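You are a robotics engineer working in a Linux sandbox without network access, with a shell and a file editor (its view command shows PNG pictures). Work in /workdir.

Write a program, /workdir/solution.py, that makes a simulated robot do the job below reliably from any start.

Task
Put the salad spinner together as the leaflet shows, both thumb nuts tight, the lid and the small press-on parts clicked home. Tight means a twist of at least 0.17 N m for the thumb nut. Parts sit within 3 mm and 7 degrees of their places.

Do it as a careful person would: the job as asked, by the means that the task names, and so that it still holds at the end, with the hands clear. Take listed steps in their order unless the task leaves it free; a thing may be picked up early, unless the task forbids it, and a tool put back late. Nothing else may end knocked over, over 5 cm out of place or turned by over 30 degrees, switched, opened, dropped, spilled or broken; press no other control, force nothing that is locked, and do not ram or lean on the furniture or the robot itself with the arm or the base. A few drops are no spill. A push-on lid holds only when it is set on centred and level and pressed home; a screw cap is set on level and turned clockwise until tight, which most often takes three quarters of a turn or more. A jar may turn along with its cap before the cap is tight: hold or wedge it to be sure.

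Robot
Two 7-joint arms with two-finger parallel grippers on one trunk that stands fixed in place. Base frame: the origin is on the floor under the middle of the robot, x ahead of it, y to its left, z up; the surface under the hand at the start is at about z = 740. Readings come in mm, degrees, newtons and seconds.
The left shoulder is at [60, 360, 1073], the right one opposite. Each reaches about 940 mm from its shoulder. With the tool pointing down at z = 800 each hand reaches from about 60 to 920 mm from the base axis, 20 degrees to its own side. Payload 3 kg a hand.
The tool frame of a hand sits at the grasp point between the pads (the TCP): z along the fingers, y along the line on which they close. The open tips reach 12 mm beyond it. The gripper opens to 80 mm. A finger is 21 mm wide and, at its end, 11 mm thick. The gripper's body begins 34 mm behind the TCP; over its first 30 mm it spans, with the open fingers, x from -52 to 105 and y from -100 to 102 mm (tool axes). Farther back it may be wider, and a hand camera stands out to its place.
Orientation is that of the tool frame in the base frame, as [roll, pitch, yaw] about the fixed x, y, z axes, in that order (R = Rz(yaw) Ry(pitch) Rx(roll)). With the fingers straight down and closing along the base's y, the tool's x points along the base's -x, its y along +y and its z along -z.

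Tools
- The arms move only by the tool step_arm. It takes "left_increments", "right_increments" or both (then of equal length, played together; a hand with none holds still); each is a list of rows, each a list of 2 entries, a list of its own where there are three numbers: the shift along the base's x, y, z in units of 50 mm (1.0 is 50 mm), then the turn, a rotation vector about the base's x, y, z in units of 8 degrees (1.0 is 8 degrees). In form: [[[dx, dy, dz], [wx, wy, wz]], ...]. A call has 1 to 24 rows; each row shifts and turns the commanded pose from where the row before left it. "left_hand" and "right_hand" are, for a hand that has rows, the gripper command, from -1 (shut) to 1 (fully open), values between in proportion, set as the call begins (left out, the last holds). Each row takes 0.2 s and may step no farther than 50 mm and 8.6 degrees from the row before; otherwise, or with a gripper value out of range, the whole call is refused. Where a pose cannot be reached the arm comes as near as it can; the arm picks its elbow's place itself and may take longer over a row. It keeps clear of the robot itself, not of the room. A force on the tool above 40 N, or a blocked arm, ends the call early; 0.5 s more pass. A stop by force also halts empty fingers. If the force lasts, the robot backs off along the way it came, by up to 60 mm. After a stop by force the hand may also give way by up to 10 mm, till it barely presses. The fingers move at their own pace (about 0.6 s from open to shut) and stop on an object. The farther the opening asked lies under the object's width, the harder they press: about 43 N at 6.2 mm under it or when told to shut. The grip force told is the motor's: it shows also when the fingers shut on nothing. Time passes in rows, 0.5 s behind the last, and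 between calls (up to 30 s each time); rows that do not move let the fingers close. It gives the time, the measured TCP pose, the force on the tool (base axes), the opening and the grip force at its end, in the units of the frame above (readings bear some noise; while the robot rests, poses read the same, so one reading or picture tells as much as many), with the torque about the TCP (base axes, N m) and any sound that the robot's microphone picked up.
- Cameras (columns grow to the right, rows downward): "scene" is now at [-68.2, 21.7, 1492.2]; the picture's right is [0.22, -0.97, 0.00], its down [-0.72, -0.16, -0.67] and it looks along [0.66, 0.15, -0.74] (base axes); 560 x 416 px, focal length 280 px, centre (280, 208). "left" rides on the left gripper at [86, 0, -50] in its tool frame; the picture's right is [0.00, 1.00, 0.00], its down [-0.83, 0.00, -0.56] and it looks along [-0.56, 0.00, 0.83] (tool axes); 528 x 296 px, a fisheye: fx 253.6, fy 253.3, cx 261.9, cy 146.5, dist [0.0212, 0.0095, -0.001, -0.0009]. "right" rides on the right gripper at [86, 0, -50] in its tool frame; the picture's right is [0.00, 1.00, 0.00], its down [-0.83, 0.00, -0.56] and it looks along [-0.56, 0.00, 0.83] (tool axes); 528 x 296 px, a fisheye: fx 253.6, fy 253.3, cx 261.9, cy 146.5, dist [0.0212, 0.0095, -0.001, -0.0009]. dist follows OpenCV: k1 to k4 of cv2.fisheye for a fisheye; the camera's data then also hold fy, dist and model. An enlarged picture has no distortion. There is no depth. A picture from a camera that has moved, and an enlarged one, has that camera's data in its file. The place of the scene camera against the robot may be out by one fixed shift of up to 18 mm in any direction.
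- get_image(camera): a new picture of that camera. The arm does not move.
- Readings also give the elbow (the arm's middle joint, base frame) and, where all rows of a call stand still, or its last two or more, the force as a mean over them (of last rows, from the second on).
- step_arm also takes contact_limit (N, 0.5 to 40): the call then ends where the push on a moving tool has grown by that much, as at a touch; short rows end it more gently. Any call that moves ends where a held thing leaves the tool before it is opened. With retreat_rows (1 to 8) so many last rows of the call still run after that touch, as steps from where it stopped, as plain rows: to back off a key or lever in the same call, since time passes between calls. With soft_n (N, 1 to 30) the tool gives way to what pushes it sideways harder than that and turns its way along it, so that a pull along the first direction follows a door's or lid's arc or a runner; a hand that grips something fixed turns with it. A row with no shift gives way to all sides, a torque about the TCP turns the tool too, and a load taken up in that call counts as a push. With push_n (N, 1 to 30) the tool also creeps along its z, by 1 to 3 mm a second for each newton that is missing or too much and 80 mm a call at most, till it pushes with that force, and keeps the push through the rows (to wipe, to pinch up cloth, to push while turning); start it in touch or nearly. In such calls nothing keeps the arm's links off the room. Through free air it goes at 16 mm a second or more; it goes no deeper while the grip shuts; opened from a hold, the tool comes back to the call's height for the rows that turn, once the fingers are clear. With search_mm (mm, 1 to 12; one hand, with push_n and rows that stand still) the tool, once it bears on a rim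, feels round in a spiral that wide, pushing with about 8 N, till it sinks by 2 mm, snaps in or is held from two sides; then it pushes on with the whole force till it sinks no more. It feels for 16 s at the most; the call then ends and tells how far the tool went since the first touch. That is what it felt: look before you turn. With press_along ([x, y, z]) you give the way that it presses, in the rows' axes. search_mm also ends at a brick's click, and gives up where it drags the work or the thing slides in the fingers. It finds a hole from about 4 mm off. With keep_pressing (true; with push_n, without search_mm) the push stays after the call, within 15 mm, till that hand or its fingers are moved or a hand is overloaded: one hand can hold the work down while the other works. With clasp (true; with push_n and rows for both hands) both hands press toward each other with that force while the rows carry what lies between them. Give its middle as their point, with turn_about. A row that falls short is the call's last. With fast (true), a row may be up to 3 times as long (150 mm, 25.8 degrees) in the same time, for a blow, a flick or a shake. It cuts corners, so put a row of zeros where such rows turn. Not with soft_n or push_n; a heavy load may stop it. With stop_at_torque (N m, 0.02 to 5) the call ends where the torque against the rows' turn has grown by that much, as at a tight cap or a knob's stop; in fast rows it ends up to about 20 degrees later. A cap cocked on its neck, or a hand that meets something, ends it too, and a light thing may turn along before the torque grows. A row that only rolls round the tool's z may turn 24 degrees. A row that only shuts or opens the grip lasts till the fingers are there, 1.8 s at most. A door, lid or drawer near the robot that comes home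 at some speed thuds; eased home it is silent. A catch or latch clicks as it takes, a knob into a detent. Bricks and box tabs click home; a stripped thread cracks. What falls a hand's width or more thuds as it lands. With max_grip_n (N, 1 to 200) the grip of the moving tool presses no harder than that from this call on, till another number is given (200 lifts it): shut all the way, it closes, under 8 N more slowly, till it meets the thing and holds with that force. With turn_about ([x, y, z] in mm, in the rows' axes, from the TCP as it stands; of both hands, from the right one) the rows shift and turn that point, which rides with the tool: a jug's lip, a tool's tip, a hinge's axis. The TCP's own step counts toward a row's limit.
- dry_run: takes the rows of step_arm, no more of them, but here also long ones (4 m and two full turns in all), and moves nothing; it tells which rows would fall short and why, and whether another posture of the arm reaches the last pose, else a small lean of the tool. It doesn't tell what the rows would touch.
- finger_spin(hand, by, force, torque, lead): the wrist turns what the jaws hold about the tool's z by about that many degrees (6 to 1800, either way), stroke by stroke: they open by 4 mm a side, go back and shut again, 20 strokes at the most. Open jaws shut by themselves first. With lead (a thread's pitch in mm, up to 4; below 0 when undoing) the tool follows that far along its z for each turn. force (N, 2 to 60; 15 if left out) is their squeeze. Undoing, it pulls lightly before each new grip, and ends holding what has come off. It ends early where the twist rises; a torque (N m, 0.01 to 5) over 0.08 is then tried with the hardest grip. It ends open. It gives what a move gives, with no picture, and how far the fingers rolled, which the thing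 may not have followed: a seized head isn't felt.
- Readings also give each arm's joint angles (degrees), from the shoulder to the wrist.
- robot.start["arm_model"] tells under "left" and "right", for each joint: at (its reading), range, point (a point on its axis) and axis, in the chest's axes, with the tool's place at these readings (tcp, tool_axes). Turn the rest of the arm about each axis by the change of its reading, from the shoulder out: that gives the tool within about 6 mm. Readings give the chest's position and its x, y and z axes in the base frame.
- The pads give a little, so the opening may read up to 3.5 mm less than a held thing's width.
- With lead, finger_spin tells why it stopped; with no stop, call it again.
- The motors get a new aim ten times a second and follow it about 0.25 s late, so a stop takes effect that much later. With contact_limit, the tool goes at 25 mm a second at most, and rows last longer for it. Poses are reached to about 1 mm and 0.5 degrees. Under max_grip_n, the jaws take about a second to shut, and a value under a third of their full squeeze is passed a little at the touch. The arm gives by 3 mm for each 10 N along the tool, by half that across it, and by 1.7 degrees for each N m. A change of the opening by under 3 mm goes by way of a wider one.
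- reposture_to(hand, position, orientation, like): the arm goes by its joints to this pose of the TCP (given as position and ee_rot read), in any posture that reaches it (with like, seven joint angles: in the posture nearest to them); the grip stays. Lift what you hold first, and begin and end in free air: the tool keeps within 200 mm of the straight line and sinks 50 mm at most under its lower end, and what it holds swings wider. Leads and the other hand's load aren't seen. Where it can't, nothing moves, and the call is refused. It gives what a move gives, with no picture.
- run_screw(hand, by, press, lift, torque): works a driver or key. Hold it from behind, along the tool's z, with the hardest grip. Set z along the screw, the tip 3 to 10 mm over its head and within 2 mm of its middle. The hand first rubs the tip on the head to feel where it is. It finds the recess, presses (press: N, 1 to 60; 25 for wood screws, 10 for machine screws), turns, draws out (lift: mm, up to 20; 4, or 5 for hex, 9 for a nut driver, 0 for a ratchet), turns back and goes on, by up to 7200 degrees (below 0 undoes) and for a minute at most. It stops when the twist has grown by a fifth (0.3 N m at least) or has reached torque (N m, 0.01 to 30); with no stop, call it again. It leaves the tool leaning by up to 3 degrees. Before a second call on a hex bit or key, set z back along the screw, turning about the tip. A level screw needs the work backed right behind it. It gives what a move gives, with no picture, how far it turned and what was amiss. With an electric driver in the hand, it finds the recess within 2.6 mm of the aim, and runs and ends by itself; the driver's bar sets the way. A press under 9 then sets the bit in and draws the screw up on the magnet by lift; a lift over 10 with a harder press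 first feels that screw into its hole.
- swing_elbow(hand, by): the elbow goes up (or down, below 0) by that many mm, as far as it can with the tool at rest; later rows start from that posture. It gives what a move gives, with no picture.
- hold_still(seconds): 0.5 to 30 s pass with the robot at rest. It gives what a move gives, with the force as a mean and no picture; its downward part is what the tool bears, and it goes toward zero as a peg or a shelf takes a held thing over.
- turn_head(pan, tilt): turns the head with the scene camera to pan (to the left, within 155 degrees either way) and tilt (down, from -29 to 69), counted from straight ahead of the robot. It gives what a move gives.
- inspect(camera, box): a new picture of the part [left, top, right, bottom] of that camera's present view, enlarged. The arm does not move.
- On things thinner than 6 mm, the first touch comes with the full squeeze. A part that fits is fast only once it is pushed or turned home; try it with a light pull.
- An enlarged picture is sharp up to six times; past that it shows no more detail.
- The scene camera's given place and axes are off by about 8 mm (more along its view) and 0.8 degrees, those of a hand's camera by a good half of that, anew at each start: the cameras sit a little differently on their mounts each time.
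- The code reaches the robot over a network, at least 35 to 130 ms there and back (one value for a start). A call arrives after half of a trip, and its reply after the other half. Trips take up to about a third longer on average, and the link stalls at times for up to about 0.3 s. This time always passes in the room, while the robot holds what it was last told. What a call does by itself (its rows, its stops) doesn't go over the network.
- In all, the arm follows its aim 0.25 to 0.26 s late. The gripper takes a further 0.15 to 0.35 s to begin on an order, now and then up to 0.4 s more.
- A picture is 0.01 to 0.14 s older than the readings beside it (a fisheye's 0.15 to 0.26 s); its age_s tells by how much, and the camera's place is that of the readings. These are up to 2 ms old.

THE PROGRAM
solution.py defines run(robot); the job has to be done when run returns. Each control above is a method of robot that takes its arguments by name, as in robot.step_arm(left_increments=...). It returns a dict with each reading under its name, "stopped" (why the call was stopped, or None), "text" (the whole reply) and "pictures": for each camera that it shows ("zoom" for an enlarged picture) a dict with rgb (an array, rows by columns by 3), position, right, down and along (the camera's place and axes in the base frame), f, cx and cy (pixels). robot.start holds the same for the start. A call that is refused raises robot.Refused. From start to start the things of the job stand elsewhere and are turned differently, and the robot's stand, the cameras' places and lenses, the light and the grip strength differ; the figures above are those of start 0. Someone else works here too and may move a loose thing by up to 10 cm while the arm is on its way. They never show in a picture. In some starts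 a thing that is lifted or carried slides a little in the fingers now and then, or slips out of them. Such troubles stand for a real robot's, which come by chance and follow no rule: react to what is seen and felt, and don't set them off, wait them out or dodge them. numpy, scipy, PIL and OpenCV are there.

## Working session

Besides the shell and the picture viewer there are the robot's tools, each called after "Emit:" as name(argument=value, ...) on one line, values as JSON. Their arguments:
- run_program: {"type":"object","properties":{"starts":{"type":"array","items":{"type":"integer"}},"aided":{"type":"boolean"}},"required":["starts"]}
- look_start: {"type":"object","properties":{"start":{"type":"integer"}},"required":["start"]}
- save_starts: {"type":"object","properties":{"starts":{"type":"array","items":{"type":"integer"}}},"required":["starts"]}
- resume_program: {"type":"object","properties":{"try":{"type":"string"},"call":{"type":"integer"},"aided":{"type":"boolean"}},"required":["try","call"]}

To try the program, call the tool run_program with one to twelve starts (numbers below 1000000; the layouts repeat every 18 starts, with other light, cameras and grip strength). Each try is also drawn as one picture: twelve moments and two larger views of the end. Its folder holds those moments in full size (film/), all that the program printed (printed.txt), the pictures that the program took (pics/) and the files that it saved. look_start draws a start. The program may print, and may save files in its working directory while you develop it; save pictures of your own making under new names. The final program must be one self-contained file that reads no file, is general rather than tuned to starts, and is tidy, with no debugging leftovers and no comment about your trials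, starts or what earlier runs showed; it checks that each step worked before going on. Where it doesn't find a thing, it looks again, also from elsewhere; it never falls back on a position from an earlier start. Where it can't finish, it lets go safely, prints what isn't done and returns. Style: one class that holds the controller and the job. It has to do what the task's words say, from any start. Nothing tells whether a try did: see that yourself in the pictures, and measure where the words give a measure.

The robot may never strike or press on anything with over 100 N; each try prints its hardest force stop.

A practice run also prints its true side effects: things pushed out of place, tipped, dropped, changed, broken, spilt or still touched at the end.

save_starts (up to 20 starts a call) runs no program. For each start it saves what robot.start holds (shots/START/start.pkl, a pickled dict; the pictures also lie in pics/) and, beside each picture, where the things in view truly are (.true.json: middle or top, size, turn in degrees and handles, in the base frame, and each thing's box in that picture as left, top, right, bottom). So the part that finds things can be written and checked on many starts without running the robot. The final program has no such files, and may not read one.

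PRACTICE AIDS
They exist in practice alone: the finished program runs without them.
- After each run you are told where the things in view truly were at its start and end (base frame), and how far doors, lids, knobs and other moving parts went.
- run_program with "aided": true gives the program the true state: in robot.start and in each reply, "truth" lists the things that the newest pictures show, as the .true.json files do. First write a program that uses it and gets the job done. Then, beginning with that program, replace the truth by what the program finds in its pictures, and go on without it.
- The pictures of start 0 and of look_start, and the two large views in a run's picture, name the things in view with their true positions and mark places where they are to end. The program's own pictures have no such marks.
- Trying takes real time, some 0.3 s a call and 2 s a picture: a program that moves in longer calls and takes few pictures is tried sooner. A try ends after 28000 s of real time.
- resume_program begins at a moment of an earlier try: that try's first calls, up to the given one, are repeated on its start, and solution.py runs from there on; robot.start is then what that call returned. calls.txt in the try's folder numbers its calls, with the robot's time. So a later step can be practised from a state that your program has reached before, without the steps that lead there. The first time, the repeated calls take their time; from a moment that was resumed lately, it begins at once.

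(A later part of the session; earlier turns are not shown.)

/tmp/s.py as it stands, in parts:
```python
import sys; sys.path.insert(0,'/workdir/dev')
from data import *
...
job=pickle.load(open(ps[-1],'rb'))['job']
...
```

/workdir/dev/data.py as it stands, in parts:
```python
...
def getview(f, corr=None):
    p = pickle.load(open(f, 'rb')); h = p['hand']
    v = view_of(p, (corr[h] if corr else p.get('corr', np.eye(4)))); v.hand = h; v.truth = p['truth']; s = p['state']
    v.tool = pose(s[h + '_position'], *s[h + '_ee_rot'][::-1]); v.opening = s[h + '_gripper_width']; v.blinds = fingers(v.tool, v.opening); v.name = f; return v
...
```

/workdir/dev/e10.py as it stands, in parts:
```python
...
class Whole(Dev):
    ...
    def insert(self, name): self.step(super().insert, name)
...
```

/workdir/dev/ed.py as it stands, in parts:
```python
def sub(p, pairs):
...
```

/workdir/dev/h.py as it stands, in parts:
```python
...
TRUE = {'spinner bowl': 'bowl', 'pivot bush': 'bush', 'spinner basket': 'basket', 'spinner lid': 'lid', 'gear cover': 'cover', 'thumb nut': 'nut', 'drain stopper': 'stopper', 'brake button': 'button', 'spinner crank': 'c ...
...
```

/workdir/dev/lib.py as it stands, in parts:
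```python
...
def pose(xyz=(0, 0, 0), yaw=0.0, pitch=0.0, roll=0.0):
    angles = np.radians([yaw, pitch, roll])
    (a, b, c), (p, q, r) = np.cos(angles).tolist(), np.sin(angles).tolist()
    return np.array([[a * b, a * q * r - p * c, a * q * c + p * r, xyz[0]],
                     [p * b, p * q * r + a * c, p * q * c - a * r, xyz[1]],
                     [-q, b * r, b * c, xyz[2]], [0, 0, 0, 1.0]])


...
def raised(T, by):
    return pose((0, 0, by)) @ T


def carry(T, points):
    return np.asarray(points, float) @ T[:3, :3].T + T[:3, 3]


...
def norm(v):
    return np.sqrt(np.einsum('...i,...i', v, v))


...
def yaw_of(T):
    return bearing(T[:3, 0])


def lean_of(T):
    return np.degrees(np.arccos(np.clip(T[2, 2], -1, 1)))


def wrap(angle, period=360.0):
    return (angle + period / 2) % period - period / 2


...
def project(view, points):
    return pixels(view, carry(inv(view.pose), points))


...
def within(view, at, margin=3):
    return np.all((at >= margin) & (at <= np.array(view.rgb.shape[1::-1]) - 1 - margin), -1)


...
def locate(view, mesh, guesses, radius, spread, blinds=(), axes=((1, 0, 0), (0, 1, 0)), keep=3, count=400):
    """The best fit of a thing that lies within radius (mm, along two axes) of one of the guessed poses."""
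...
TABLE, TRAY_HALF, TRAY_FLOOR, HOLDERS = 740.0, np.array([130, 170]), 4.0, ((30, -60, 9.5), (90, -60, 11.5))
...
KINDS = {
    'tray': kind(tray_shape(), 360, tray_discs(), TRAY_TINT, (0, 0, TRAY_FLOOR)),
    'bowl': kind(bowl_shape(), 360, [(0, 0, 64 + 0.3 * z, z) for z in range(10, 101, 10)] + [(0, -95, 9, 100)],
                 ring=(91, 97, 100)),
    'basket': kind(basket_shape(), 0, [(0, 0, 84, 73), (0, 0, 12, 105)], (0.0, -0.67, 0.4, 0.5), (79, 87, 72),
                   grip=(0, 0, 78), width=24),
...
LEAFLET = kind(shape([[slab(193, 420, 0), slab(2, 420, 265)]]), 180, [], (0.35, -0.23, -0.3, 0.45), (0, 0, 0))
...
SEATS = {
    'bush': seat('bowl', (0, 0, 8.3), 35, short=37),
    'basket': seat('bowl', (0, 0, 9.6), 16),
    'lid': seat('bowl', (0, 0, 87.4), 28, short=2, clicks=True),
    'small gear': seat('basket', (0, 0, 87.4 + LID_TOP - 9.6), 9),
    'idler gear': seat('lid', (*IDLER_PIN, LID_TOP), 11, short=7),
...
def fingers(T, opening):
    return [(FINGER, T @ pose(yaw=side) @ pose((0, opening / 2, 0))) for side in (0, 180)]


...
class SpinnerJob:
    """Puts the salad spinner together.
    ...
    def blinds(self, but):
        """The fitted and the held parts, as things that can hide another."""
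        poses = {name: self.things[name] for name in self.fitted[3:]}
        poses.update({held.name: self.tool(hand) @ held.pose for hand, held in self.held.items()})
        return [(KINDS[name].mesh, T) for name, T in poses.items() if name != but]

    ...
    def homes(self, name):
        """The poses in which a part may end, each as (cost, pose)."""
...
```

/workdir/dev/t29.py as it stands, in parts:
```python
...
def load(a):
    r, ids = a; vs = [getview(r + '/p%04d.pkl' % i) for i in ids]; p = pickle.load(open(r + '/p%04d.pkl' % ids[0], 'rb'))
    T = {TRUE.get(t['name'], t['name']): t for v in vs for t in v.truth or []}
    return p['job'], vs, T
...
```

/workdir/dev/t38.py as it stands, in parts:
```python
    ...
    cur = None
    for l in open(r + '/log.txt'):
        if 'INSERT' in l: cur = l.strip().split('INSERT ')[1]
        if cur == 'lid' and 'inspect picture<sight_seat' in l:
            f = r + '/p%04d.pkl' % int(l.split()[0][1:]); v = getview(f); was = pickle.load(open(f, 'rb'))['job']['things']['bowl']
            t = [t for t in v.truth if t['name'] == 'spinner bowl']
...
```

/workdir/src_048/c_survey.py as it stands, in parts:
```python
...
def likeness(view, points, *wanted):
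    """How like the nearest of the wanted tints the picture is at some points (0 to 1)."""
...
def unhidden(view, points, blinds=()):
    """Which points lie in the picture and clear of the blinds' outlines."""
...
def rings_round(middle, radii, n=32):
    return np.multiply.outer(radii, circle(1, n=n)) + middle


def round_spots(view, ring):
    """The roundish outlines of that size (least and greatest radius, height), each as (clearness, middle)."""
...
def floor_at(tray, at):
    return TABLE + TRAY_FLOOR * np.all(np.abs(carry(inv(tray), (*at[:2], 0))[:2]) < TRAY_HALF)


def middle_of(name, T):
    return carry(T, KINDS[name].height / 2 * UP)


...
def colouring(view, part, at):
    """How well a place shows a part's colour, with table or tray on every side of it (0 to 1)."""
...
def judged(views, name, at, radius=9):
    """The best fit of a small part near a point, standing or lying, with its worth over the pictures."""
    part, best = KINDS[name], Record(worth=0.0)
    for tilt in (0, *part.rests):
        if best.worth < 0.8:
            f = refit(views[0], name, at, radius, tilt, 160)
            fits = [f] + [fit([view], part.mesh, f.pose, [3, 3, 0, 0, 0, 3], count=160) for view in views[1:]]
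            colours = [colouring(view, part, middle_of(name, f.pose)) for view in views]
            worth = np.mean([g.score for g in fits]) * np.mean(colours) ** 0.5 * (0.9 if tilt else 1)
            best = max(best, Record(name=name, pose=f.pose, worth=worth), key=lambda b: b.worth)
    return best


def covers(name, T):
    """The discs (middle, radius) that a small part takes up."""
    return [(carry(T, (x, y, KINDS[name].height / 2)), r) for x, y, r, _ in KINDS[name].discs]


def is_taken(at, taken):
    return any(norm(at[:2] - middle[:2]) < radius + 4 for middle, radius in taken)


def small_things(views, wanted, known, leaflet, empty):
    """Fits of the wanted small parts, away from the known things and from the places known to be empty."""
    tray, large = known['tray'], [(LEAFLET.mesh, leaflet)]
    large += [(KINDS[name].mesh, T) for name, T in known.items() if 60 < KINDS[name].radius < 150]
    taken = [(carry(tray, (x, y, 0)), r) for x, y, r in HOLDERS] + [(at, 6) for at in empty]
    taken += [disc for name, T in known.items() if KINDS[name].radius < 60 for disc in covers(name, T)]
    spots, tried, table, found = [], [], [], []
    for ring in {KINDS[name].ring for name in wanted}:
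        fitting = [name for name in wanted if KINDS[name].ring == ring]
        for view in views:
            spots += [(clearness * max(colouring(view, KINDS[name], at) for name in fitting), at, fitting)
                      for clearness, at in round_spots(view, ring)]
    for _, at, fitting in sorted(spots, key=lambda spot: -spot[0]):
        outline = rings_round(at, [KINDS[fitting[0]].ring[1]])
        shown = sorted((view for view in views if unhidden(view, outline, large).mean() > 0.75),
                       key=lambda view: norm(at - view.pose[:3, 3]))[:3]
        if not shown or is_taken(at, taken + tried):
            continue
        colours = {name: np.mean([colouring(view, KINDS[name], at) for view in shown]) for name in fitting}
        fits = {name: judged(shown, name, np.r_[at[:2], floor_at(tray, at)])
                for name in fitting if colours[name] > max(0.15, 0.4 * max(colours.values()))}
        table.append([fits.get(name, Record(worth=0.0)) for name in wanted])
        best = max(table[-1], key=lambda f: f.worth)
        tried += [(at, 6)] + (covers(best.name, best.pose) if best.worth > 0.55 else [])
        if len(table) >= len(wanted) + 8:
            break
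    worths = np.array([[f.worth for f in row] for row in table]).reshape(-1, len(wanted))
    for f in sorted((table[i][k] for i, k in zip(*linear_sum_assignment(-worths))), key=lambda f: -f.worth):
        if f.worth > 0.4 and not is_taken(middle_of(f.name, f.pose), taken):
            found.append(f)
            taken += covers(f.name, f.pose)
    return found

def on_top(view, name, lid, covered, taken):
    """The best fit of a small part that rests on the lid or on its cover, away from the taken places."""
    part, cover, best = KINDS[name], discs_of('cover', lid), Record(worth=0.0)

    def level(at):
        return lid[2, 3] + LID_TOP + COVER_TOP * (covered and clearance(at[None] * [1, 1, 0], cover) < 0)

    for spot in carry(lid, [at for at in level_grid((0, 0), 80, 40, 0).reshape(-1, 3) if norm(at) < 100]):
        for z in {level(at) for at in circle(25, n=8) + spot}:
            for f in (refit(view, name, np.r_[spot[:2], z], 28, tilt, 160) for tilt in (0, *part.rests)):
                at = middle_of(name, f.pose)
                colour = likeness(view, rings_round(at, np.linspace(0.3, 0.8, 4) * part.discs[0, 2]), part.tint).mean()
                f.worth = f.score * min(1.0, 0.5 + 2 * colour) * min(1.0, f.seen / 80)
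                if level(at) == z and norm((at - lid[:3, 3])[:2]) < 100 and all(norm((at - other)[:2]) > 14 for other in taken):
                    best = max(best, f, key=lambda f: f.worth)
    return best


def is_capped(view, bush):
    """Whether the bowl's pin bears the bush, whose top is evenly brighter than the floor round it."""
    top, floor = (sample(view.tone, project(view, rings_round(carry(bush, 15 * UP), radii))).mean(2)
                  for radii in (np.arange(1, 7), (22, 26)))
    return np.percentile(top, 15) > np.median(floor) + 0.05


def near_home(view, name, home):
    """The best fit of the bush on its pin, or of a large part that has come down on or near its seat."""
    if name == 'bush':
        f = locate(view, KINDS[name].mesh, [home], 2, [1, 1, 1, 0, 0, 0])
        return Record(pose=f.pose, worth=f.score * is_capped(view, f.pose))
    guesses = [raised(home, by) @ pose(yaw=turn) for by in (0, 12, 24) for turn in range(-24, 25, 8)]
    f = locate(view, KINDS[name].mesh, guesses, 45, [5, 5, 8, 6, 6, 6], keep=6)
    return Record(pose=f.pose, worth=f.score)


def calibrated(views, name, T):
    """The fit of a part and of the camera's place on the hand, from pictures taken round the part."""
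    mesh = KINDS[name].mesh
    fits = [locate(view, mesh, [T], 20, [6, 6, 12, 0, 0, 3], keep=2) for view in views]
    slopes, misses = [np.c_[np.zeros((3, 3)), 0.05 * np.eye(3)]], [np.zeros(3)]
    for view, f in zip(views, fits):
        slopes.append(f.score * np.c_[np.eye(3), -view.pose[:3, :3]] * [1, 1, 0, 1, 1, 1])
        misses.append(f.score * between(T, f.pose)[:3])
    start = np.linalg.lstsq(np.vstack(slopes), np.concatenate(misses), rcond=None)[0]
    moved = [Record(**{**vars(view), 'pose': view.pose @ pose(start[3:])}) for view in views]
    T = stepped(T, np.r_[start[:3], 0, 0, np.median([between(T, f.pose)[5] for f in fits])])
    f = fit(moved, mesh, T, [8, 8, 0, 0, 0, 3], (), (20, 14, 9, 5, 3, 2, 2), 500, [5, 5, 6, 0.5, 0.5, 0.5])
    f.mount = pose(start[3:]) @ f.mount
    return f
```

```bash
cd /workdir/dev; export OMP_NUM_THREADS=1 OPENBLAS_NUM_THREADS=1; cat > /tmp/e4.py <<'E'
import sys; sys.path.insert(0, '/workdir/dev')
from ed import sub
sub('c_survey.py', [(("def near_home(", "def calibrated("), '''def near_home(view, name, home):
    """The best fit of a part that has come down on its seat, where it may be caught too high or askew."""
    part = KINDS[name]
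    if name == 'bush':
        f = locate(view, part.mesh, [home], 2, [1, 1, 1, 0, 0, 0])
        return Record(pose=f.pose, worth=f.score * is_capped(view, f.pose))
    if part.radius > 60:
        guesses = [raised(home, by) @ pose(yaw=turn) for by in (0, 12, 24) for turn in range(-24, 25, 8)]
        f = locate(view, part.mesh, guesses, 45, [5, 5, 8, 6, 6, 6], keep=6)
        return Record(pose=f.pose, worth=f.score)
    lies = ((0, 0), (4, 8), (8, 16), (14, 10)) if name == 'crank' else [(by, 0) for by in range(0, SEATS[name].entry, 4)]
    guesses = [raised(home, by) @ pose(yaw=turn, pitch=tilt) for by, tilt in lies for turn in range(0, part.period or 1, 8)]
    f = locate(view, part.mesh, guesses, 3, [1, 1, 3, 3, 3, 4], keep=5)
    return Record(pose=f.pose, worth=f.score * shows_colour(view, name, f.pose))


'''),
("def on_top(", '''def shows_colour(view, name, T):
    """A factor, from 0.5 to 1, for how much of a part's colour there is at its pose."""
    radii = np.linspace(0.3, 0.8, 4) * KINDS[name].discs[0, 2]
    return min(1.0, 0.5 + 2 * likeness(view, rings_round(middle_of(name, T), radii), KINDS[name].tint).mean())


def on_top('''),
("""                colour = likeness(view, rings_round(at, np.linspace(0.3, 0.8, 4) * part.discs[0, 2]), part.tint).mean()
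                f.worth = f.score * min(1.0, 0.5 + 2 * colour) * min(1.0, f.seen / 80)
""", """                f.worth = f.score * shows_colour(view, name, f.pose) * min(1.0, f.seen / 80)
"""),
(("def covers(", "def shows_colour("), '''def covers(name, T):
    """The discs (middle, radius) that a small part takes up."""
    return [(carry(T, (x, y, KINDS[name].height / 2)), r) for x, y, r, _ in KINDS[name].discs]


def is_taken(at, taken):
    return any(norm(at[:2] - middle[:2]) < radius + 4 for middle, radius in taken)


def worthiest(fits):
    return max(fits, key=lambda f: f.worth)


def overlap(f, g):
    return any(is_taken(middle_of(a.name, a.pose), covers(b.name, b.pose)) for a, b in ((f, g), (g, f)))


def small_things(views, wanted, known, leaflet, empty):
    """Fits of the wanted small parts, away from the known things and from the places known to be empty.

    Each thing that is seen gets a row with its fit as every wanted part; the names go where they fit best in sum.
    """
    tray, large = known['tray'], [(LEAFLET.mesh, leaflet)]
    large += [(KINDS[name].mesh, T) for name, T in known.items() if 60 < KINDS[name].radius < 150]
    taken = [(carry(tray, (x, y, 0)), r) for x, y, r in HOLDERS] + [(at, 6) for at in empty]
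    taken += [disc for name, T in known.items() if KINDS[name].radius < 60 for disc in covers(name, T)]
    spots, tried, sure, table = [], [], [], []
    for ring in {KINDS[name].ring for name in wanted}:
        fitting = [name for name in wanted if KINDS[name].ring == ring]
        for view in views:
            spots += [(clearness * max(colouring(view, KINDS[name], at) for name in fitting), at, fitting)
                      for clearness, at in round_spots(view, ring)]
    for _, at, fitting in sorted(spots, key=lambda spot: -spot[0]):
        outline = rings_round(at, [KINDS[fitting[0]].ring[1]])
        shown = sorted((view for view in views if unhidden(view, outline, large).mean() > 0.75),
                       key=lambda view: norm(at - view.pose[:3, 3]))[:3]
        if not shown or is_taken(at, taken + tried + sure):
            continue
        colours = {name: np.mean([colouring(view, KINDS[name], at) for view in shown]) for name in fitting}
        fits = {name: judged(shown, name, np.r_[at[:2], floor_at(tray, at)])
                for name in fitting if colours[name] > max(0.15, 0.4 * max(colours.values()))}
        row = [fits.get(name, Record(worth=0.0)) for name in wanted]
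        best = worthiest(row)
        if best.worth > 0.4 and not is_taken(middle_of(best.name, best.pose), taken):
            twins = [other for other in table if overlap(worthiest(other), best)]
            table = [other for other in table if not overlap(worthiest(other), best)]
            table.append([worthiest(column) for column in zip(row, *twins)])
            sure += covers(best.name, best.pose) if best.worth > 0.55 else []
        tried.append((at, 6))
        if len(tried) >= len(wanted) + 9:
            break
    worths = np.array([[f.worth for f in row] for row in table]).reshape(-1, len(wanted))
    return [table[i][k] for i, k in zip(*linear_sum_assignment(-worths)) if worths[i, k] > 0.4]


'''),
("                    best = max(best, f, key=lambda f: f.worth)\n", "                    best = worthiest([best, f])\n"),
("best = max(best, Record(name=name, pose=f.pose, worth=worth), key=lambda b: b.worth)", "best = worthiest([best, Record(name=name, pose=f.pose, worth=worth)])"),
])
E
python /tmp/e4.py; cd /workdir; python dev/build.py h.py e10.py; cd dev; cat > t39.py <<'E'
"""parts on their seats against empty seats"""
from data import *
import collections
out = collections.defaultdict(list)
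for r in sorted(glob.glob('/workdir/runs/04[78]_start*')):
    seen = 0
    for l in open(r + '/log.txt'):
        top = 'inspect picture<look_on_top' in l
        if not (top or 'inspect picture<check' in l and r[-1] in '024'): continue
        seen += top
        if top and seen > 3: continue
        f = r + '/p%04d.pkl' % int(l.split()[0][1:]); v = getview(f); job = pickle.load(open(f, 'rb'))['job']
        if 'cover' not in job['fitted']: continue
        j = SpinnerJob.__new__(SpinnerJob); j.__dict__.update(job); j.held = {}
        T = {TRUE.get(t['name'], t['name']): t for t in v.truth or []}
        for name in ('button', 'stopper', 'crank', 'cap', 'grip'):
            if name in job['fitted'] or name in ('cap', 'grip') and 'crank' not in job['fitted']: continue
            home = j.homes(name)[0][1]; v.blinds = fingers(v.tool, v.opening) + j.blinds(name)
            if not within(v, project(v, home[:3, 3]), 30): continue
            there = name in T and norm(np.subtract(T[name]['centre'][:2], home[:2, 3])) < 22 and T[name]['centre'][2] > 830
            g = near_home(v, name, home)
            out[name, there].append('%.2f' % g.worth + ('*' if top else '') + ('(z%+.0f t%.0f/%.0f y%.0f)' % (g.pose[2, 3] - home[2, 3], lean_of(g.pose), T[name]['tilt'], wrap(yaw_of(g.pose) - T[name]['yaw']) * (name == 'crank')) if top and there else ''))
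for k in sorted(out): print(k, *sorted(out[k]))
E
timeout 500 python t39.py > /tmp/a.txt & python /tmp/s.py | grep -o "\[('.*"; wait; cat /tmp/a.txt
```

```text
[('cap', [456.0, -128.0], 0.76), ('nut 2', [483.0, 96.0], 0.72), ('nut 1', [725.0, 135.0], 0.88), ('idler gear', [601.0, 115.0], 0.72), ('large gear', [660.0, 6.0], 0.64), ('button', [822.0, -113.0], 0.92), ('small gear', [623.0, -220.0], 0.68), ('crank', [513.0, -257.0], 0.52), ('grip', [831.0, 8.0], 0.82), ('bush', [653.0, -65.0], 0.77), ('stopper', [466.0, 148.0], 0.62)]
('button', np.False_) 0.43* 0.47* 0.47*
('button', True) 0.87 0.89 0.90 0.91 0.92 0.92 0.92 0.92 0.93*(z-1 t1/0 y-0) 0.94*(z-1 t2/0 y-0)
('cap', True) 0.74 0.76 0.76 0.82 0.84 0.86 0.89
('crank', np.False_) 0.00 0.12* 0.14 0.15* 0.15* 0.15* 0.16 0.16 0.16* 0.19 0.19 0.23 0.26 0.31 0.44 0.53
('crank', True) 0.69*(z+6 t8/9 y-0) 0.71 0.71*(z+11 t14/15 y0) 0.71*(z+6 t8/9 y-0) 0.71*(z+9 t20/20 y1) 0.72*(z+10 t20/20 y1) 0.72*(z+11 t14/15 y0) 0.73 0.74 0.75 0.75 0.79 0.79
('grip', np.False_) 0.15 0.15 0.15 0.16 0.16 0.17 0.22
('grip', True) 0.71 0.77 0.85 0.85 0.89 0.89*(z-1 t3/3 y0) 0.90*(z-0 t4/3 y0) 0.92 0.93
('stopper', np.False_) 0.06 0.07 0.07* 0.08 0.08* 0.08* 0.14* 0.15 0.17* 0.21 0.22 0.24 0.25
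('stopper', True) 0.91 0.92 0.93 0.96 0.96 0.98 0.98 0.98
```

```bash
cd /workdir && cat src/d_job.py | head -c 29000
```

```text
class SpinnerJob:
    """Puts the salad spinner together.

    The left hand assembles; the right one brings far parts within its reach.
    A step that does not work raises RuntimeError; the part is then looked for again and the step repeated.
    """

    def __init__(self, robot):
        self.robot, self.now, self.clicks = robot, robot.start, 0
        self.things, self.fitted, self.held, self.to_do = {}, ['bowl'], {}, list(SEATS)
        self.ground = self.leaflet = None
        self.seatable, self.missed, self.empty = {}, [], []
        self.correction, self.lens, self.mount = {}, {}, {}
        for hand in SHOULDERS:
            self.correction[hand] = np.eye(4)
            self.lens[hand] = view_of(robot.start['pictures'][hand], np.eye(4))
            self.mount[hand] = inv(self.tool(hand)) @ self.lens[hand].given

    # ------------------------------------------------------------ moving

    def call(self, control, **arguments):
        try:
            reply = getattr(self.robot, control)(**arguments)
        except self.robot.Refused as refusal:
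            raise RuntimeError(f'{control} was refused: {refusal}') from refusal
        self.now = {**self.now, **reply}
        self.clicks += str(reply.get('heard')).count('snap') - str(reply.get('heard')).count('pop')
        return reply

    def clicked(self, name):
        """Whether a part has clicked; clicks counts those heard beyond the fitted parts', less the pops."""
        return SEATS[name].clicks and self.clicks > 0

    def tool(self, hand):
        return pose(self.now[hand + '_position'], *self.now[hand + '_ee_rot'][::-1])

    def opening(self, hand):
        return self.now[hand + '_gripper_width']

    def play(self, hand, steps, opening=None, **options):
        """Run steps (shift and turn); False if they ended at a touch or a twist that was asked for."""
        if opening is not None:
            options[hand + '_hand'] = float(np.clip(opening / 40 - 1, -1, 1))
        rows = [[list(map(float, s[:3] / 50)), list(map(float, s[3:] / 8))] for s in np.array(steps, float)]
        for first in range(0, len(rows), 24):
            stopped = self.call('step_arm', **{hand + '_increments': rows[first:first + 24]}, **options)['stopped']
            if hand in self.held and self.opening(hand) < self.held[hand].width - 5:
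                raise RuntimeError(f'the {self.held.pop(hand).name} slipped out of the fingers')
            if stopped and not options.keys() & {'contact_limit', 'stop_at_torque', 'push_n'}:
                raise RuntimeError(f'the {hand} arm was stopped: {stopped}')
            if stopped:
                return False
        return True

    def go(self, hand, *goals, stride=40.0, rest=0, **options):
        """Move through some poses, the wrist turning within its range."""
        ends, steps = [], []
        for T in (self.tool(hand), *goals):
            heading = bearing(T[:3, 3] - SHOULDERS[hand]) + WRIST_MIDDLE[hand] + wrist_turn(hand, T)
            ends.append(np.r_[T[:3, 3], heading, tool_angles(T)[1:]])
        for start, end in zip(ends, ends[1:]):
            count = int(max(norm((end - start)[:3]) / stride, np.abs(end - start)[3:].sum() / 8.4)) + 1
            poses = [pose(p[:3], *p[3:]) @ pose(roll=180) for p in np.linspace(start, end, count + 1)]
            steps += [between(a, b) for a, b in zip(poses, poses[1:])]
        return self.play(hand, steps + [np.zeros(6)] * rest, **options)

    def roll(self, by, stride, **options):
        """Turn the upright left tool clockwise."""
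        rows = int(abs(by) / stride) + 1
        return self.play('left', [np.r_[0, 0, 0, -UP * by / rows]] * rows, **options)

    def settle(self, hand, goal, tolerance):
        """Close in on a pose, unless something presses on the hand."""
        for _ in range(10):
            error = between(self.tool(hand), goal)
            there = norm(error[:2]) < tolerance and abs(error[2]) < 3 * tolerance and norm(error[3:]) < 1.5 * tolerance
            if there or norm(np.array(self.now[hand + '_force'])) > 8:
                return
            rows = int(max(norm(error[:3]) / 40, norm(error[3:]) / 8)) + 1
            self.play(hand, [(0.8 if rows == 1 else 1 / rows) * error] * rows)

    def squeeze(self, hand, opening, **options):
        self.play(hand, [np.zeros(6)], opening, **options)

    def over_all(self, hand):
        """The height at which the hand, with what it holds, passes over everything."""
        hang = KINDS[self.held[hand].name].grip[2] + 10 if hand in self.held else 20
        return max([TABLE + 110, *(discs_of(*thing)[:, 3].max() for thing in self.things.items())]) + hang + 25

    def lift_elbow(self, hand):
        """Bring the elbow back up where it has swung aside, which would lead the arm to a joint's limit."""
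        for _ in range(3):
            if 20 < abs(self.now[hand + '_joint angles'][2]) < 90:
                with suppress(RuntimeError):
                    self.call('swing_elbow', hand=hand, by=200)

    def travel(self, hand, goal, opening=None, rest=2):
        """Go up, across and down to a pose, the last part feeling for anything in the way."""
        if hand not in self.held and self.opening(hand) > 5 and self.now[hand + '_finger_force'] > 5:
            self.squeeze(hand, self.opening(hand) + 10)
        here, height = self.tool(hand), self.over_all(hand)
        if here[2, 3] < height - 30:
            self.go(hand, raised(here, 30), stride=15)
        above = raised(goal, max(0, height - goal[2, 3]))
        self.go(hand, raised(here, max(0, height - here[2, 3])), above, opening=opening, rest=rest * (goal[2, 3] >= height))
        self.lift_elbow(hand)
        if goal[2, 3] < height:
            if norm(between(self.tool(hand), above)[:3]) > 20:
                raise RuntimeError(f'the {hand} arm fell short')
            discs = self.obstacles()
            near = discs[norm(discs[:, :2] - goal[:2, 3]) < discs[:, 2] + 220]
            free = raised(goal, max(0, height - discs[:, 3].max() + max(near[:, 3], default=TABLE) - 15 - goal[2, 3]))
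            self.go(hand, free, stride=30, rest=rest * (free[2, 3] <= goal[2, 3]))
            if free[2, 3] > goal[2, 3] and not self.go(hand, goal, stride=10, rest=rest, contact_limit=4):
                raise RuntimeError(f'something is in the way of the {hand} hand')

    def park(self, hand):
        side = np.sign(SHOULDERS[hand][1])
        goal = tool_pose((600, 620 * side, 1090), 180 - 90 * side)
        if norm(between(self.tool(hand), goal)[:3]) > 30:
            self.travel(hand, goal, rest=0)
        if norm(between(self.tool(hand), goal)[:3]) > 30 or abs(self.now[hand + '_joint angles'][2]) > 90:
            self.go(hand, raised(self.tool(hand), 1090 - self.tool(hand)[2, 3]))
            self.call('reposture_to', hand=hand, position=goal[:3, 3].tolist(), orientation=[180, 0, float(yaw_of(goal))],
                      like=[-25 * float(side), 10, 0, 105, 0, 65, -45])
            self.lift_elbow(hand)

    def take_turn(self, hand):
        for other in SHOULDERS.keys() - {hand}:
            self.park(other)

    # ------------------------------------------------------------ looking

    def picture(self, hand, point, size):
        """An enlarged picture that spans about that size round a point."""
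        local = carry(inv(self.tool(hand) @ self.mount[hand] @ self.correction[hand]), point)
        half = float(np.clip(self.lens[hand].f[0] * np.arctan(size / 2 / norm(local)), 44, 147))
        u, v = np.clip(pixels(self.lens[hand], local), half, np.array(self.lens[hand].rgb.shape[1::-1]) - half)
        reply = self.call('inspect', camera=hand, box=[int(u - half), int(v - half), int(u + half), int(v + half)])
        view = view_of(reply['pictures']['zoom'], self.correction[hand], fingers(self.tool(hand), self.opening(hand)))
        view.hand = hand
        return view

    def viewpoint(self, hand, point, distance, heading, slant, off=34.0):
        """The tool pose from which the camera sees the point from that side, slanting from the vertical."""
        T = tool_pose((0, 0, 0), heading, slant - off)
        eye = point + polar(distance * np.sin(np.radians(slant)), heading, distance * np.cos(np.radians(slant)))
        return pose(eye - carry(T, self.mount[hand][:3, 3])) @ T

    def from_above(self, hand, places, turn=10, level=TABLE):
        views = []
        self.take_turn(hand)
        for x, y in places:
            point = np.array([x, y, level])
            heading = bearing(point - SHOULDERS[hand]) + turn * np.sign(SHOULDERS[hand][1])
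            self.travel(hand, self.viewpoint(hand, point, 330, heading, 10), None if hand in self.held else 80)
            views.append(self.picture(hand, point, 1000))
        return views

    def overview(self, turn=10, shift=0):
        return [view for hand in LOOKOUTS for view in self.from_above(hand, np.add(LOOKOUTS[hand], shift), turn)]

    def calibrate(self, hand, name, views):
        """Find how the hand's camera sits on its mount, from pictures all round a large part."""
        for turn in (30, 60, 90):
            self.things[name] = large_thing([view for view in views if view.hand == hand], name, self.things['tray']).pose
            point, poses, close = carry(self.things[name], (0, 0, 20)), [], []
            for heading in bearing(point - SHOULDERS[hand]) + WRIST_MIDDLE[hand] + np.arange(-140, 141, 10):
                options = (self.viewpoint(hand, point, 140 + KINDS[name].radius, heading, slant, 31) for slant in (38, 30, 22, 14))
                poses += [T for T in options if reachable(hand, T) and self.room(hand, T, 80) > 10][:1]
            self.take_turn(hand)
            for k in np.linspace(0, len(poses) - 1, 4).round().astype(int) if poses else ():
                if not close:
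                    self.travel(hand, raised(poses[k], 60), rest=0)
                self.go(hand, poses[k], stride=48, rest=2)
                close.append(self.picture(hand, point, 2.15 * KINDS[name].radius))
            f = calibrated(close, name, self.things[name]) if close else Record(score=0.0)
            if f.score > 0.5:
                self.correction[hand] = self.correction[hand] @ f.mount
                return
            views[:] = self.overview(turn)
        raise RuntimeError(f'the {name} was not found')

    def survey(self):
        """Calibrate the cameras and find every thing."""
        views = self.overview()
        self.things['tray'] = large_thing(views, 'tray').pose
        self.leaflet = leaflet_in(views, self.things['tray'])
        self.calibrate('left', 'lid', views)
        self.calibrate('right', 'cover', views)
        for view in views:
            view.pose = view.given @ self.correction[view.hand]
        self.find(list(KINDS), views)
        self.leaflet = leaflet_in(views, self.things['tray'])
        outlines = [carry(T, KINDS[name].mesh.points)[:, :2] for name, T in self.things.items()]
        self.ground = cv2.convexHull(np.vstack(outlines).astype(np.float32))

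    @property
    def frame(self):
        """The part by which the spinner as a whole is seen."""
        return 'lid' if 'lid' in self.fitted else 'bowl'

    def loose(self):
        return [name for name in KINDS if name not in self.fitted + [held.name for held in self.held.values()]]

    def note(self, name, T):
        """Note where a thing is; with a fitted one the whole spinner has moved."""
        if name in self.fitted and name in self.things:
            moved = T @ inv(self.things[name])
            self.things.update({other: moved @ self.things[other] for other in self.fitted})
        self.things[name] = T

    def identify(self, names, views, least=0.0):
        """Note where the pictures show the named things; gives the names of those that they don't show."""
        missing, small = [], [name for name in names if KINDS[name].radius < 60]
        for name in (name for name in KINDS if name in names and name not in small):
            f = large_thing(views, name, self.things['tray'], SEATS[name].at[2] if name in self.fitted[1:] else 0)
            if f.score > 0.36:
                self.note(name, f.pose)
            else:
                missing.append(name)
        known = {name: T for name, T in self.things.items() if name not in small}
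        fits = small_things(views, small, known, self.leaflet, self.empty) if small else ()
        found = {f.name: f.pose for f in fits if f.worth > least}
        self.things.update(found)
        return missing + [name for name in small if name not in found]

    def look_on_top(self, name):
        """Look for a part in or on the spinner; False if it is not there."""
        part, point = KINDS[name], carry(self.things['bowl'], 100 * UP)
        self.take_turn('left')
        self.travel('left', self.viewpoint('left', point, 245, bearing(point - SHOULDERS['left']) + 10, 10), 80)
        view = self.picture('left', point, 240)
        with suppress(RuntimeError):
            self.follow(view)
        view.blinds += self.blinds(name)
        home = self.homes(name)[0][1]
        if name == 'bush' or part.radius > 60:
            f = near_home(view, name, home)
        else:
            taken = [self.things[other][:3, 3] for other in self.fitted[3:] if other in LOOK_ALIKES]
            f = on_top(view, name, self.things['lid'], 'cover' in self.fitted, taken + self.empty)
        if f.worth > 0.45:
            self.things[name] = f.pose
            if name in ('bush', *NUTS) and norm((f.pose - home)[:2, 3]) < 5:
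                self.fitted.append(name)
        return f.worth > 0.45

    def find(self, names, views, others=()):
        """Find things in the pictures, or else on the spinner or from other sides; the others are noted if they show."""
        missing = [name for name in self.identify([*names, *others], views, 0.58) if name in names]
        if self.frame not in missing and self.to_do[0] in missing and self.look_on_top(self.to_do[0]):
            missing.remove(self.to_do[0])
        for outlook in (None, *OUTLOOKS[1:]):
            if missing:
                missing = self.identify(missing, self.overview(*outlook) if outlook else views)
        if missing:
            raise RuntimeError('not found: ' + ', '.join(missing))

    def blinds(self, but):
        """The fitted and the held parts, as things that can hide another."""
        poses = {name: self.things[name] for name in self.fitted[3:]}
        poses.update({held.name: self.tool(hand) @ held.pose for hand, held in self.held.items()})
        return [(KINDS[name].mesh, T) for name, T in poses.items() if name != but]

    def examine(self, hand, name):
        """Look closely at a loose part; False if it is not as it was thought to be."""
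        part, was = KINDS[name], self.things[name]
        view = self.picture(hand, middle_of(name, was), 2 * part.radius + 90)
        at = middle_of(name, was)
        at[2] = floor_at(self.things['tray'], at)
        if carry(was, part.mesh.points)[:, 2].min() > TABLE + 6:
            fits = {(name, 0): locate(view, part.mesh, [was], 6, [2, 2, 3, 4, 4, 6], self.blinds(name))}
        else:
            rivals = [other for other in LOOK_ALIKES if name in LOOK_ALIKES and other not in self.fitted]
            fits = {(other, tilt): refit(view, other, at, 9, tilt) for other in {name, *rivals} for tilt in (0, *KINDS[other].rests)}
        seen, tilt = max(fits, key=lambda key: fits[key].score + 0.08 * (key[0] == name) + 0.08 * (abs(key[1] - lean_of(was)) < 20))
        if fits[seen, tilt].score < 0.35:
            self.empty.append(middle_of(name, self.things.pop(name)))
            raise RuntimeError(f'the {name} is no longer where it was')
        self.things[name], self.things[seen] = self.things[seen], fits[seen, tilt].pose
        turned = wrap(yaw_of(self.things[name]) - yaw_of(was), 360 / TEETH.get(name, 1)) * bool(part.period)
        return seen == name and norm(self.things[name][:3, 2] - was[:3, 2]) < 0.3 and abs(turned) < 8

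    def follow(self, view):
        """Measure anew the spinner as a whole, which may have slid or turned about the tool."""
        frame, pivot = self.frame, pose(self.now['left_position'])
        mesh, was, blinds, spread = KINDS[frame].mesh, self.things[frame], self.blinds(frame), [3, 3, 0, 0, 0, 3]
        best = locate(view, mesh, [was], 8, spread, blinds, keep=2)
        for wide in (False, True) if frame == 'lid' else ():
            if wide and best.score < 0.55:
                guesses = [pivot @ pose(yaw=turn) @ inv(pivot) @ was for turn in range(-90, 21, 6)]
                guesses += [was @ pose(yaw=turn) for turn in range(0, 360, 8)]
                f = locate(view, mesh, guesses, 14, spread, blinds, keep=3)
                best = f if f.score > best.score + 0.08 else best
            if best.score < 0.7:
                f = locate(view, mesh, [best.pose @ pose(yaw=turn) for turn in range(-12, 13, 3)], 2, spread, blinds)
                best = max(best, f, key=lambda f: f.score)
        if best.score < (0.36 if frame == 'lid' else 0.25):
            raise RuntimeError('the spinner is no longer where it was')
        self.note(frame, best.pose)

    def measure_seat(self, view, host):
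        """Measure the key, the square or the pin that a part is to go on."""
        mesh, turns = DETAILS.get(host, (KINDS[host].mesh, range(-32, 33, 4)))
        play, guesses = 3 if host == 'bowl' else 0.5, [self.things[host] @ pose(yaw=turn) for turn in turns]
        f = locate(view, mesh, guesses, play + 0.5, [play, play, 0, 0, 0, 4], self.blinds(host), keep=4)
        if host == 'bowl':
            if f.score < 0.3:
                raise RuntimeError('the bowl is no longer where it was')
            self.note(host, f.pose)
        elif f.score > 0.3 and f.seen > 150:
            self.things[host] = f.pose

    def sight_seat(self, host):
        """Look from close by at the bowl's key or at a square shaft, whose turn decides how to take the next part."""
        aside, distance = (-15, 215) if host == 'bowl' else (0, 170)
        point = carry(self.things[host], (0, aside, KINDS[host].height))
        headings = sorted(yaw_of(self.things['bowl']) - 90 + np.arange(0, 360, 30), key=glare)
        poses = [self.viewpoint('left', point, distance, heading, 18) for heading in headings]
        self.take_turn('left')
        self.travel('left', max(poses, key=lambda T: reachable('left', T) and self.room('left', T, 80) > 5), 80)
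        view = self.picture('left', point, 400)
        if host != 'bowl':
            self.follow(view)
        self.measure_seat(view, host)

    def measure_hold(self, hand, view):
        """Measure how the part sits between the fingers, in which it may have slid down."""
        held = self.held[hand]
        part, T = KINDS[held.name], self.tool(hand)
        turns = [1, 1, 3 if part.period else 0]
        f = locate(view, part.mesh, [T @ held.taken], 3, [1, 1, 0.4, *turns], axes=T[:3, :2].T)
        slid = locate(view, part.mesh, [raised(T @ held.taken, -6)], 3.5, [0.4, 0.4, 2, *turns], axes=(T[:3, 1], UP))
        f = slid if slid.score > 1.2 * f.score else f
        if f.score > 0.3:
            held.pose = inv(T) @ f.pose

    # ------------------------------------------------------------ planning

    def on_spinner(self, P):
        return norm((P - self.things['bowl'])[:2, 3]) < 100 and P[2, 3] > TABLE + 5

    def obstacles(self, but=None):
        return np.vstack([discs_of(name, T) for name, T in self.things.items() if name != but])

    def room(self, hand, T, opening, name=None, P=None, others=None):
        """The room that the arm has at a pose, while it handles a part at pose P."""
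        others = self.obstacles(name) if others is None else others
        body, wrist = carry(T, HAND), wrist_points(hand, T)
        tips, own = carry(T, finger_points(opening) if opening else [-36 * UP]), discs_of(name, P) if name else others[:0]
        x, y, z = carry(inv(self.leaflet), np.vstack([wrist, body, tips])).T
        off_leaflet = np.max([np.abs(x) - 96.5 * (1 - z / 265), np.abs(y) - 210, z - 265], 0) - 4
        off_leaflet[:len(wrist)] -= WRIST_GAP
        every, ungripped = np.vstack([others, own]), own[norm(own[:, :2] - T[:2, 3]) > own[:, 2] + 7]
        return min(off_leaflet.min(), 3 * (min(body[:, 2].min(), wrist[:, 2].min()) - TABLE - 2), clearance(body, every),
                   clearance(wrist, every + [0, 0, WRIST_GAP, 0]), clearance(tips, np.vstack([others, ungripped])))

    def risk(self, hand, way, name, P, others):
        """A cost for a grasp that has little room, with the fingers open or shut, or that is like one that has failed."""
        T, in_bowl = way.tool, name == 'basket' and self.on_spinner(P)
        room = self.room(hand, T, None if in_bowl else way.width + 10, name, P, others)
        room = room if in_bowl else min(room, clearance(carry(T, finger_points(way.width)), others))
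        failures = sum(norm((T - failed)[:3, 3]) < 25 and np.sum(T[:3, :3] * failed[:3, :3]) > 2.6 for failed in self.missed)
        return crowding(room) + 10 * failures

    def homes(self, name):
        """The poses in which a part may end, each as (cost, pose)."""
        host = self.things[SEATS[name].host]
        at = carry(pose(host[:3, 3], yaw_of(host)), SEATS[name].at)
        driver = {'idler gear': 'small gear', 'large gear': 'idler gear'}.get(name)
        if driver:
            yaws = meshing_yaw(driver, self.things[driver], name, at) + np.arange(0, 360, 360 / TEETH[name])
        else:
            yaws = yaw_of(host) + np.arange(0, 360, {'lid': 360, 'cover': 360, 'small gear': 90, 'crank': 90}.get(name, 10))
        period = {'large gear': 90, 'crank': 360}.get(name)
        return [(abs(wrap(yaw - yaw_of(self.things['lid']) - 90, period)) / 10 if period else 0, pose(at, yaw)) for yaw in yaws]

    def stroke(self, name):
        """The first and the last turn of the wrist in the longest clockwise stroke that has room on a nut."""
        at, others = carry(self.homes(name)[0][1], KINDS[name].grip), self.obstacles(name)
        turns, middle = np.arange(STROKE / 2, -STROKE / 2 - 1, -5), bearing(at - SHOULDERS['left']) + WRIST_MIDDLE['left']
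        runs = ndimage.label([clearance(carry(tool_pose(at, middle + turn), SLIDE), others) > 6 for turn in turns])[0]
        return turns[runs == 1 + np.argmax(np.bincount(runs)[1:])][[0, -1]]

    def seating(self, name, held, near=None, least=-np.inf, turn=157):
        """The left tool's best pose for putting a held part home, with at least that room and within that turn of the wrist."""
        seat, best, first = SEATS[name], Record(cost=np.inf), self.stroke(name)[0] if name in NUTS else None
        opening = None if seat.host == 'bowl' else KINDS[name].width + 7
        for cost, home in self.homes(name):
            T = home @ inv(held)
            if near is not None:
                cost += abs(wrap(yaw_of(T) - yaw_of(near)))
            elif name in NUTS:
                cost += abs(wrist_turn('left', T) - first + 5) / 5
            else:
                cost += glare(yaw_of(T)) + max(0, abs(wrist_turn('left', T)) - 140) / 2
            if cost < best.cost and reachable('left', T, turn):
                rooms = (self.room('left', raised(T, by), opening, name, raised(home, by)) for by in (seat.short, seat.short + 4))
                room = next(rooms)
                if room > -1 or next(rooms) > -1:
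                    best = min(best, Record(cost=cost + crowding(room, least), tool=T, home=home), key=lambda option: option.cost)
        return best

    def can_seat(self, name, held):
        key = tuple(np.round(held[:3, 0 if KINDS[name].period else 2:], 1).flat)
        if key not in self.seatable:
            self.seatable[key] = self.seating(name, held, least=1.5, turn=148).cost < np.inf
        return self.seatable[key]

    def spots(self, hand, name, P):
        """Free places on the table or the tray within a hand's reach and the left one's, the roomiest first."""
        part, discs = KINDS[name], self.obstacles(name)
        grid = np.vstack([P[:3, 3], level_grid((550, 200), 500, 20, 0).reshape(-1, 3)])
        needed = discs[:, 2] + np.maximum(min(part.radius, 70) + 10, np.where(discs[:, 3] > TABLE + 36, 110, 40))
        slack = np.minimum((cdist(grid[:, :2], discs[:, :2]) - needed).min(1), 10)
        fits = (slack > -60) & (norm((grid - SHOULDERS[hand])[:, :2]) < 780)
        fits &= np.abs(norm((grid - SHOULDERS['left'])[:, :2]) - 570) < (190 if part.radius < 60 else 290)
        order = np.argsort(0.03 * norm((grid - grid[0])[:, :2]) - slack)
        return [np.r_[grid[k, :2], floor_at(self.things['tray'], grid[k])] for k in order[fits[order]]
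                if cv2.pointPolygonTest(self.ground, tuple(grid[k, :2]), True) > 0.6 * part.radius][:60]

    def may_release(self, hand, T, width, name, P, others):
        return clearance(carry(P, KINDS[name].mesh.points), others) > 8 and self.room(hand, T, width + 14, name, P, others) > 4

    def way_in(self, name, P):
        """The best grasp with which the left hand can take a standing part from pose P straight to its home."""
        best, others = Record(cost=np.inf), self.obstacles(name)
        offsets = {'bush': [(0, 6)], 'idler gear': [(0, 1.5), (0, 3.5)]}.get(name, OFFSETS[:4 if name == 'crank' else 3])
        for way in grasps(name, P, PITCHES if KINDS[name].radius > 60 else (0,), offsets) if lean_of(P) < 20 else ():
            if way.cost < best.cost and reachable('left', way.tool):
                way.cost += self.risk('left', way, name, P, others)
                if way.cost < best.cost and self.can_seat(name, inv(way.tool) @ P):
                    best, way.hand, way.rest = way, 'left', None
        return best

    def way_round(self, name, P, tilt):
        """The best grasp with which a hand can put a part down at a tilt, where it is easier to take."""
        options, others, tried = [], self.obstacles(name), set()
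        for way in grasps(name, P):
            axis, pitch = way.tool[:3, :3].T @ P[:3, 2], way.pitch
            if abs(tilt - lean_of(P)) > 20:
                upright = np.degrees(np.arctan2(-axis[0], -axis[2]))
                pitch = min(wrap(upright + tilt), wrap(upright - tilt), key=abs) if abs(axis[1]) < 0.3 else 180
            lean = abs(pitch - np.clip(pitch, PITCHES[0], PITCHES[-1]))
            for hand in SHOULDERS:
                if lean < 21 and reachable(hand, way.tool) and sum(option.cost < way.cost + 1 for option in options) < 12:
                    cost = way.cost + lean / 2 + self.risk(hand, way, name, P, others)
                    if cost < np.inf:
                        options.append(Record(**{**vars(way), 'cost': cost, 'hand': hand, 'last_pitch': pitch}))
        spots = {hand: self.spots(hand, name, P) for hand in SHOULDERS}
        for way in sorted(options, key=lambda option: option.cost)[:12]:
            for spot in spots[way.hand][:12 if tilt else None]:
                for way.release, Q in put_downs(way.hand, name, inv(way.tool) @ P, spot, way.last_pitch):
                    yaw = bearing(Q[:3, 2]) if tilt else yaw_of(Q) * bool(KINDS[name].period)
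                    way.rest, key = resting(name, spot, yaw, tilt) if tilt else pose(spot, yaw), (*spot, yaw // 15)
                    if key not in tried and self.may_release(way.hand, way.release, way.width, name, Q, others):
                        tried.add(key)
                        if (self.way_round(name, way.rest, 0) if tilt else self.way_in(name, way.rest)).cost < 6 + 10 * bool(tilt):
                            return way
        return Record(cost=np.inf)

    def way(self, name):
        P, self.seatable = self.things[name], {}
        best = self.way_in(name, P)
        if best.cost > 6:
            way = self.way_round(name, P, 0)
            if way.cost == np.inf and lean_of(P) > 45:
                way = self.way_round(name, P, min(90, lean_of(P)))
            best = way if way.cost + 4 < best.cost else best
        return best

    def shoves(self, name):
        """The most promising ways to push the spinner away from a part."""
        bowl, part, options = self.things['bowl'][:3, 3], self.things[name][:3, 3], []
        discs = np.vstack([discs_of(*thing) for thing in self.things.items() if thing[0] not in self.fitted])
        outline = np.vstack([circle(r, z, n=90) for r, z in ((68, 5), (80, 45), (102, 75))]) + bowl
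        for far, angle in product((25, 40, 65, 95), range(0, 360, 20)):
            shift = polar(far, angle)
            gain, reach = norm(bowl + shift - part) - norm(bowl - part), norm((bowl + shift - SHOULDERS['left'])[:2])
            if all(clearance(outline + share * shift, discs) > 3 for share in (0.5, 1)) and 420 < reach < 720:
                cost = 3 + far / 30
                starts = (tool_pose(bowl + polar(-112, angle, 102), angle + turn) for turn in (0, 180))
                options += [Record(cost=cost,
```

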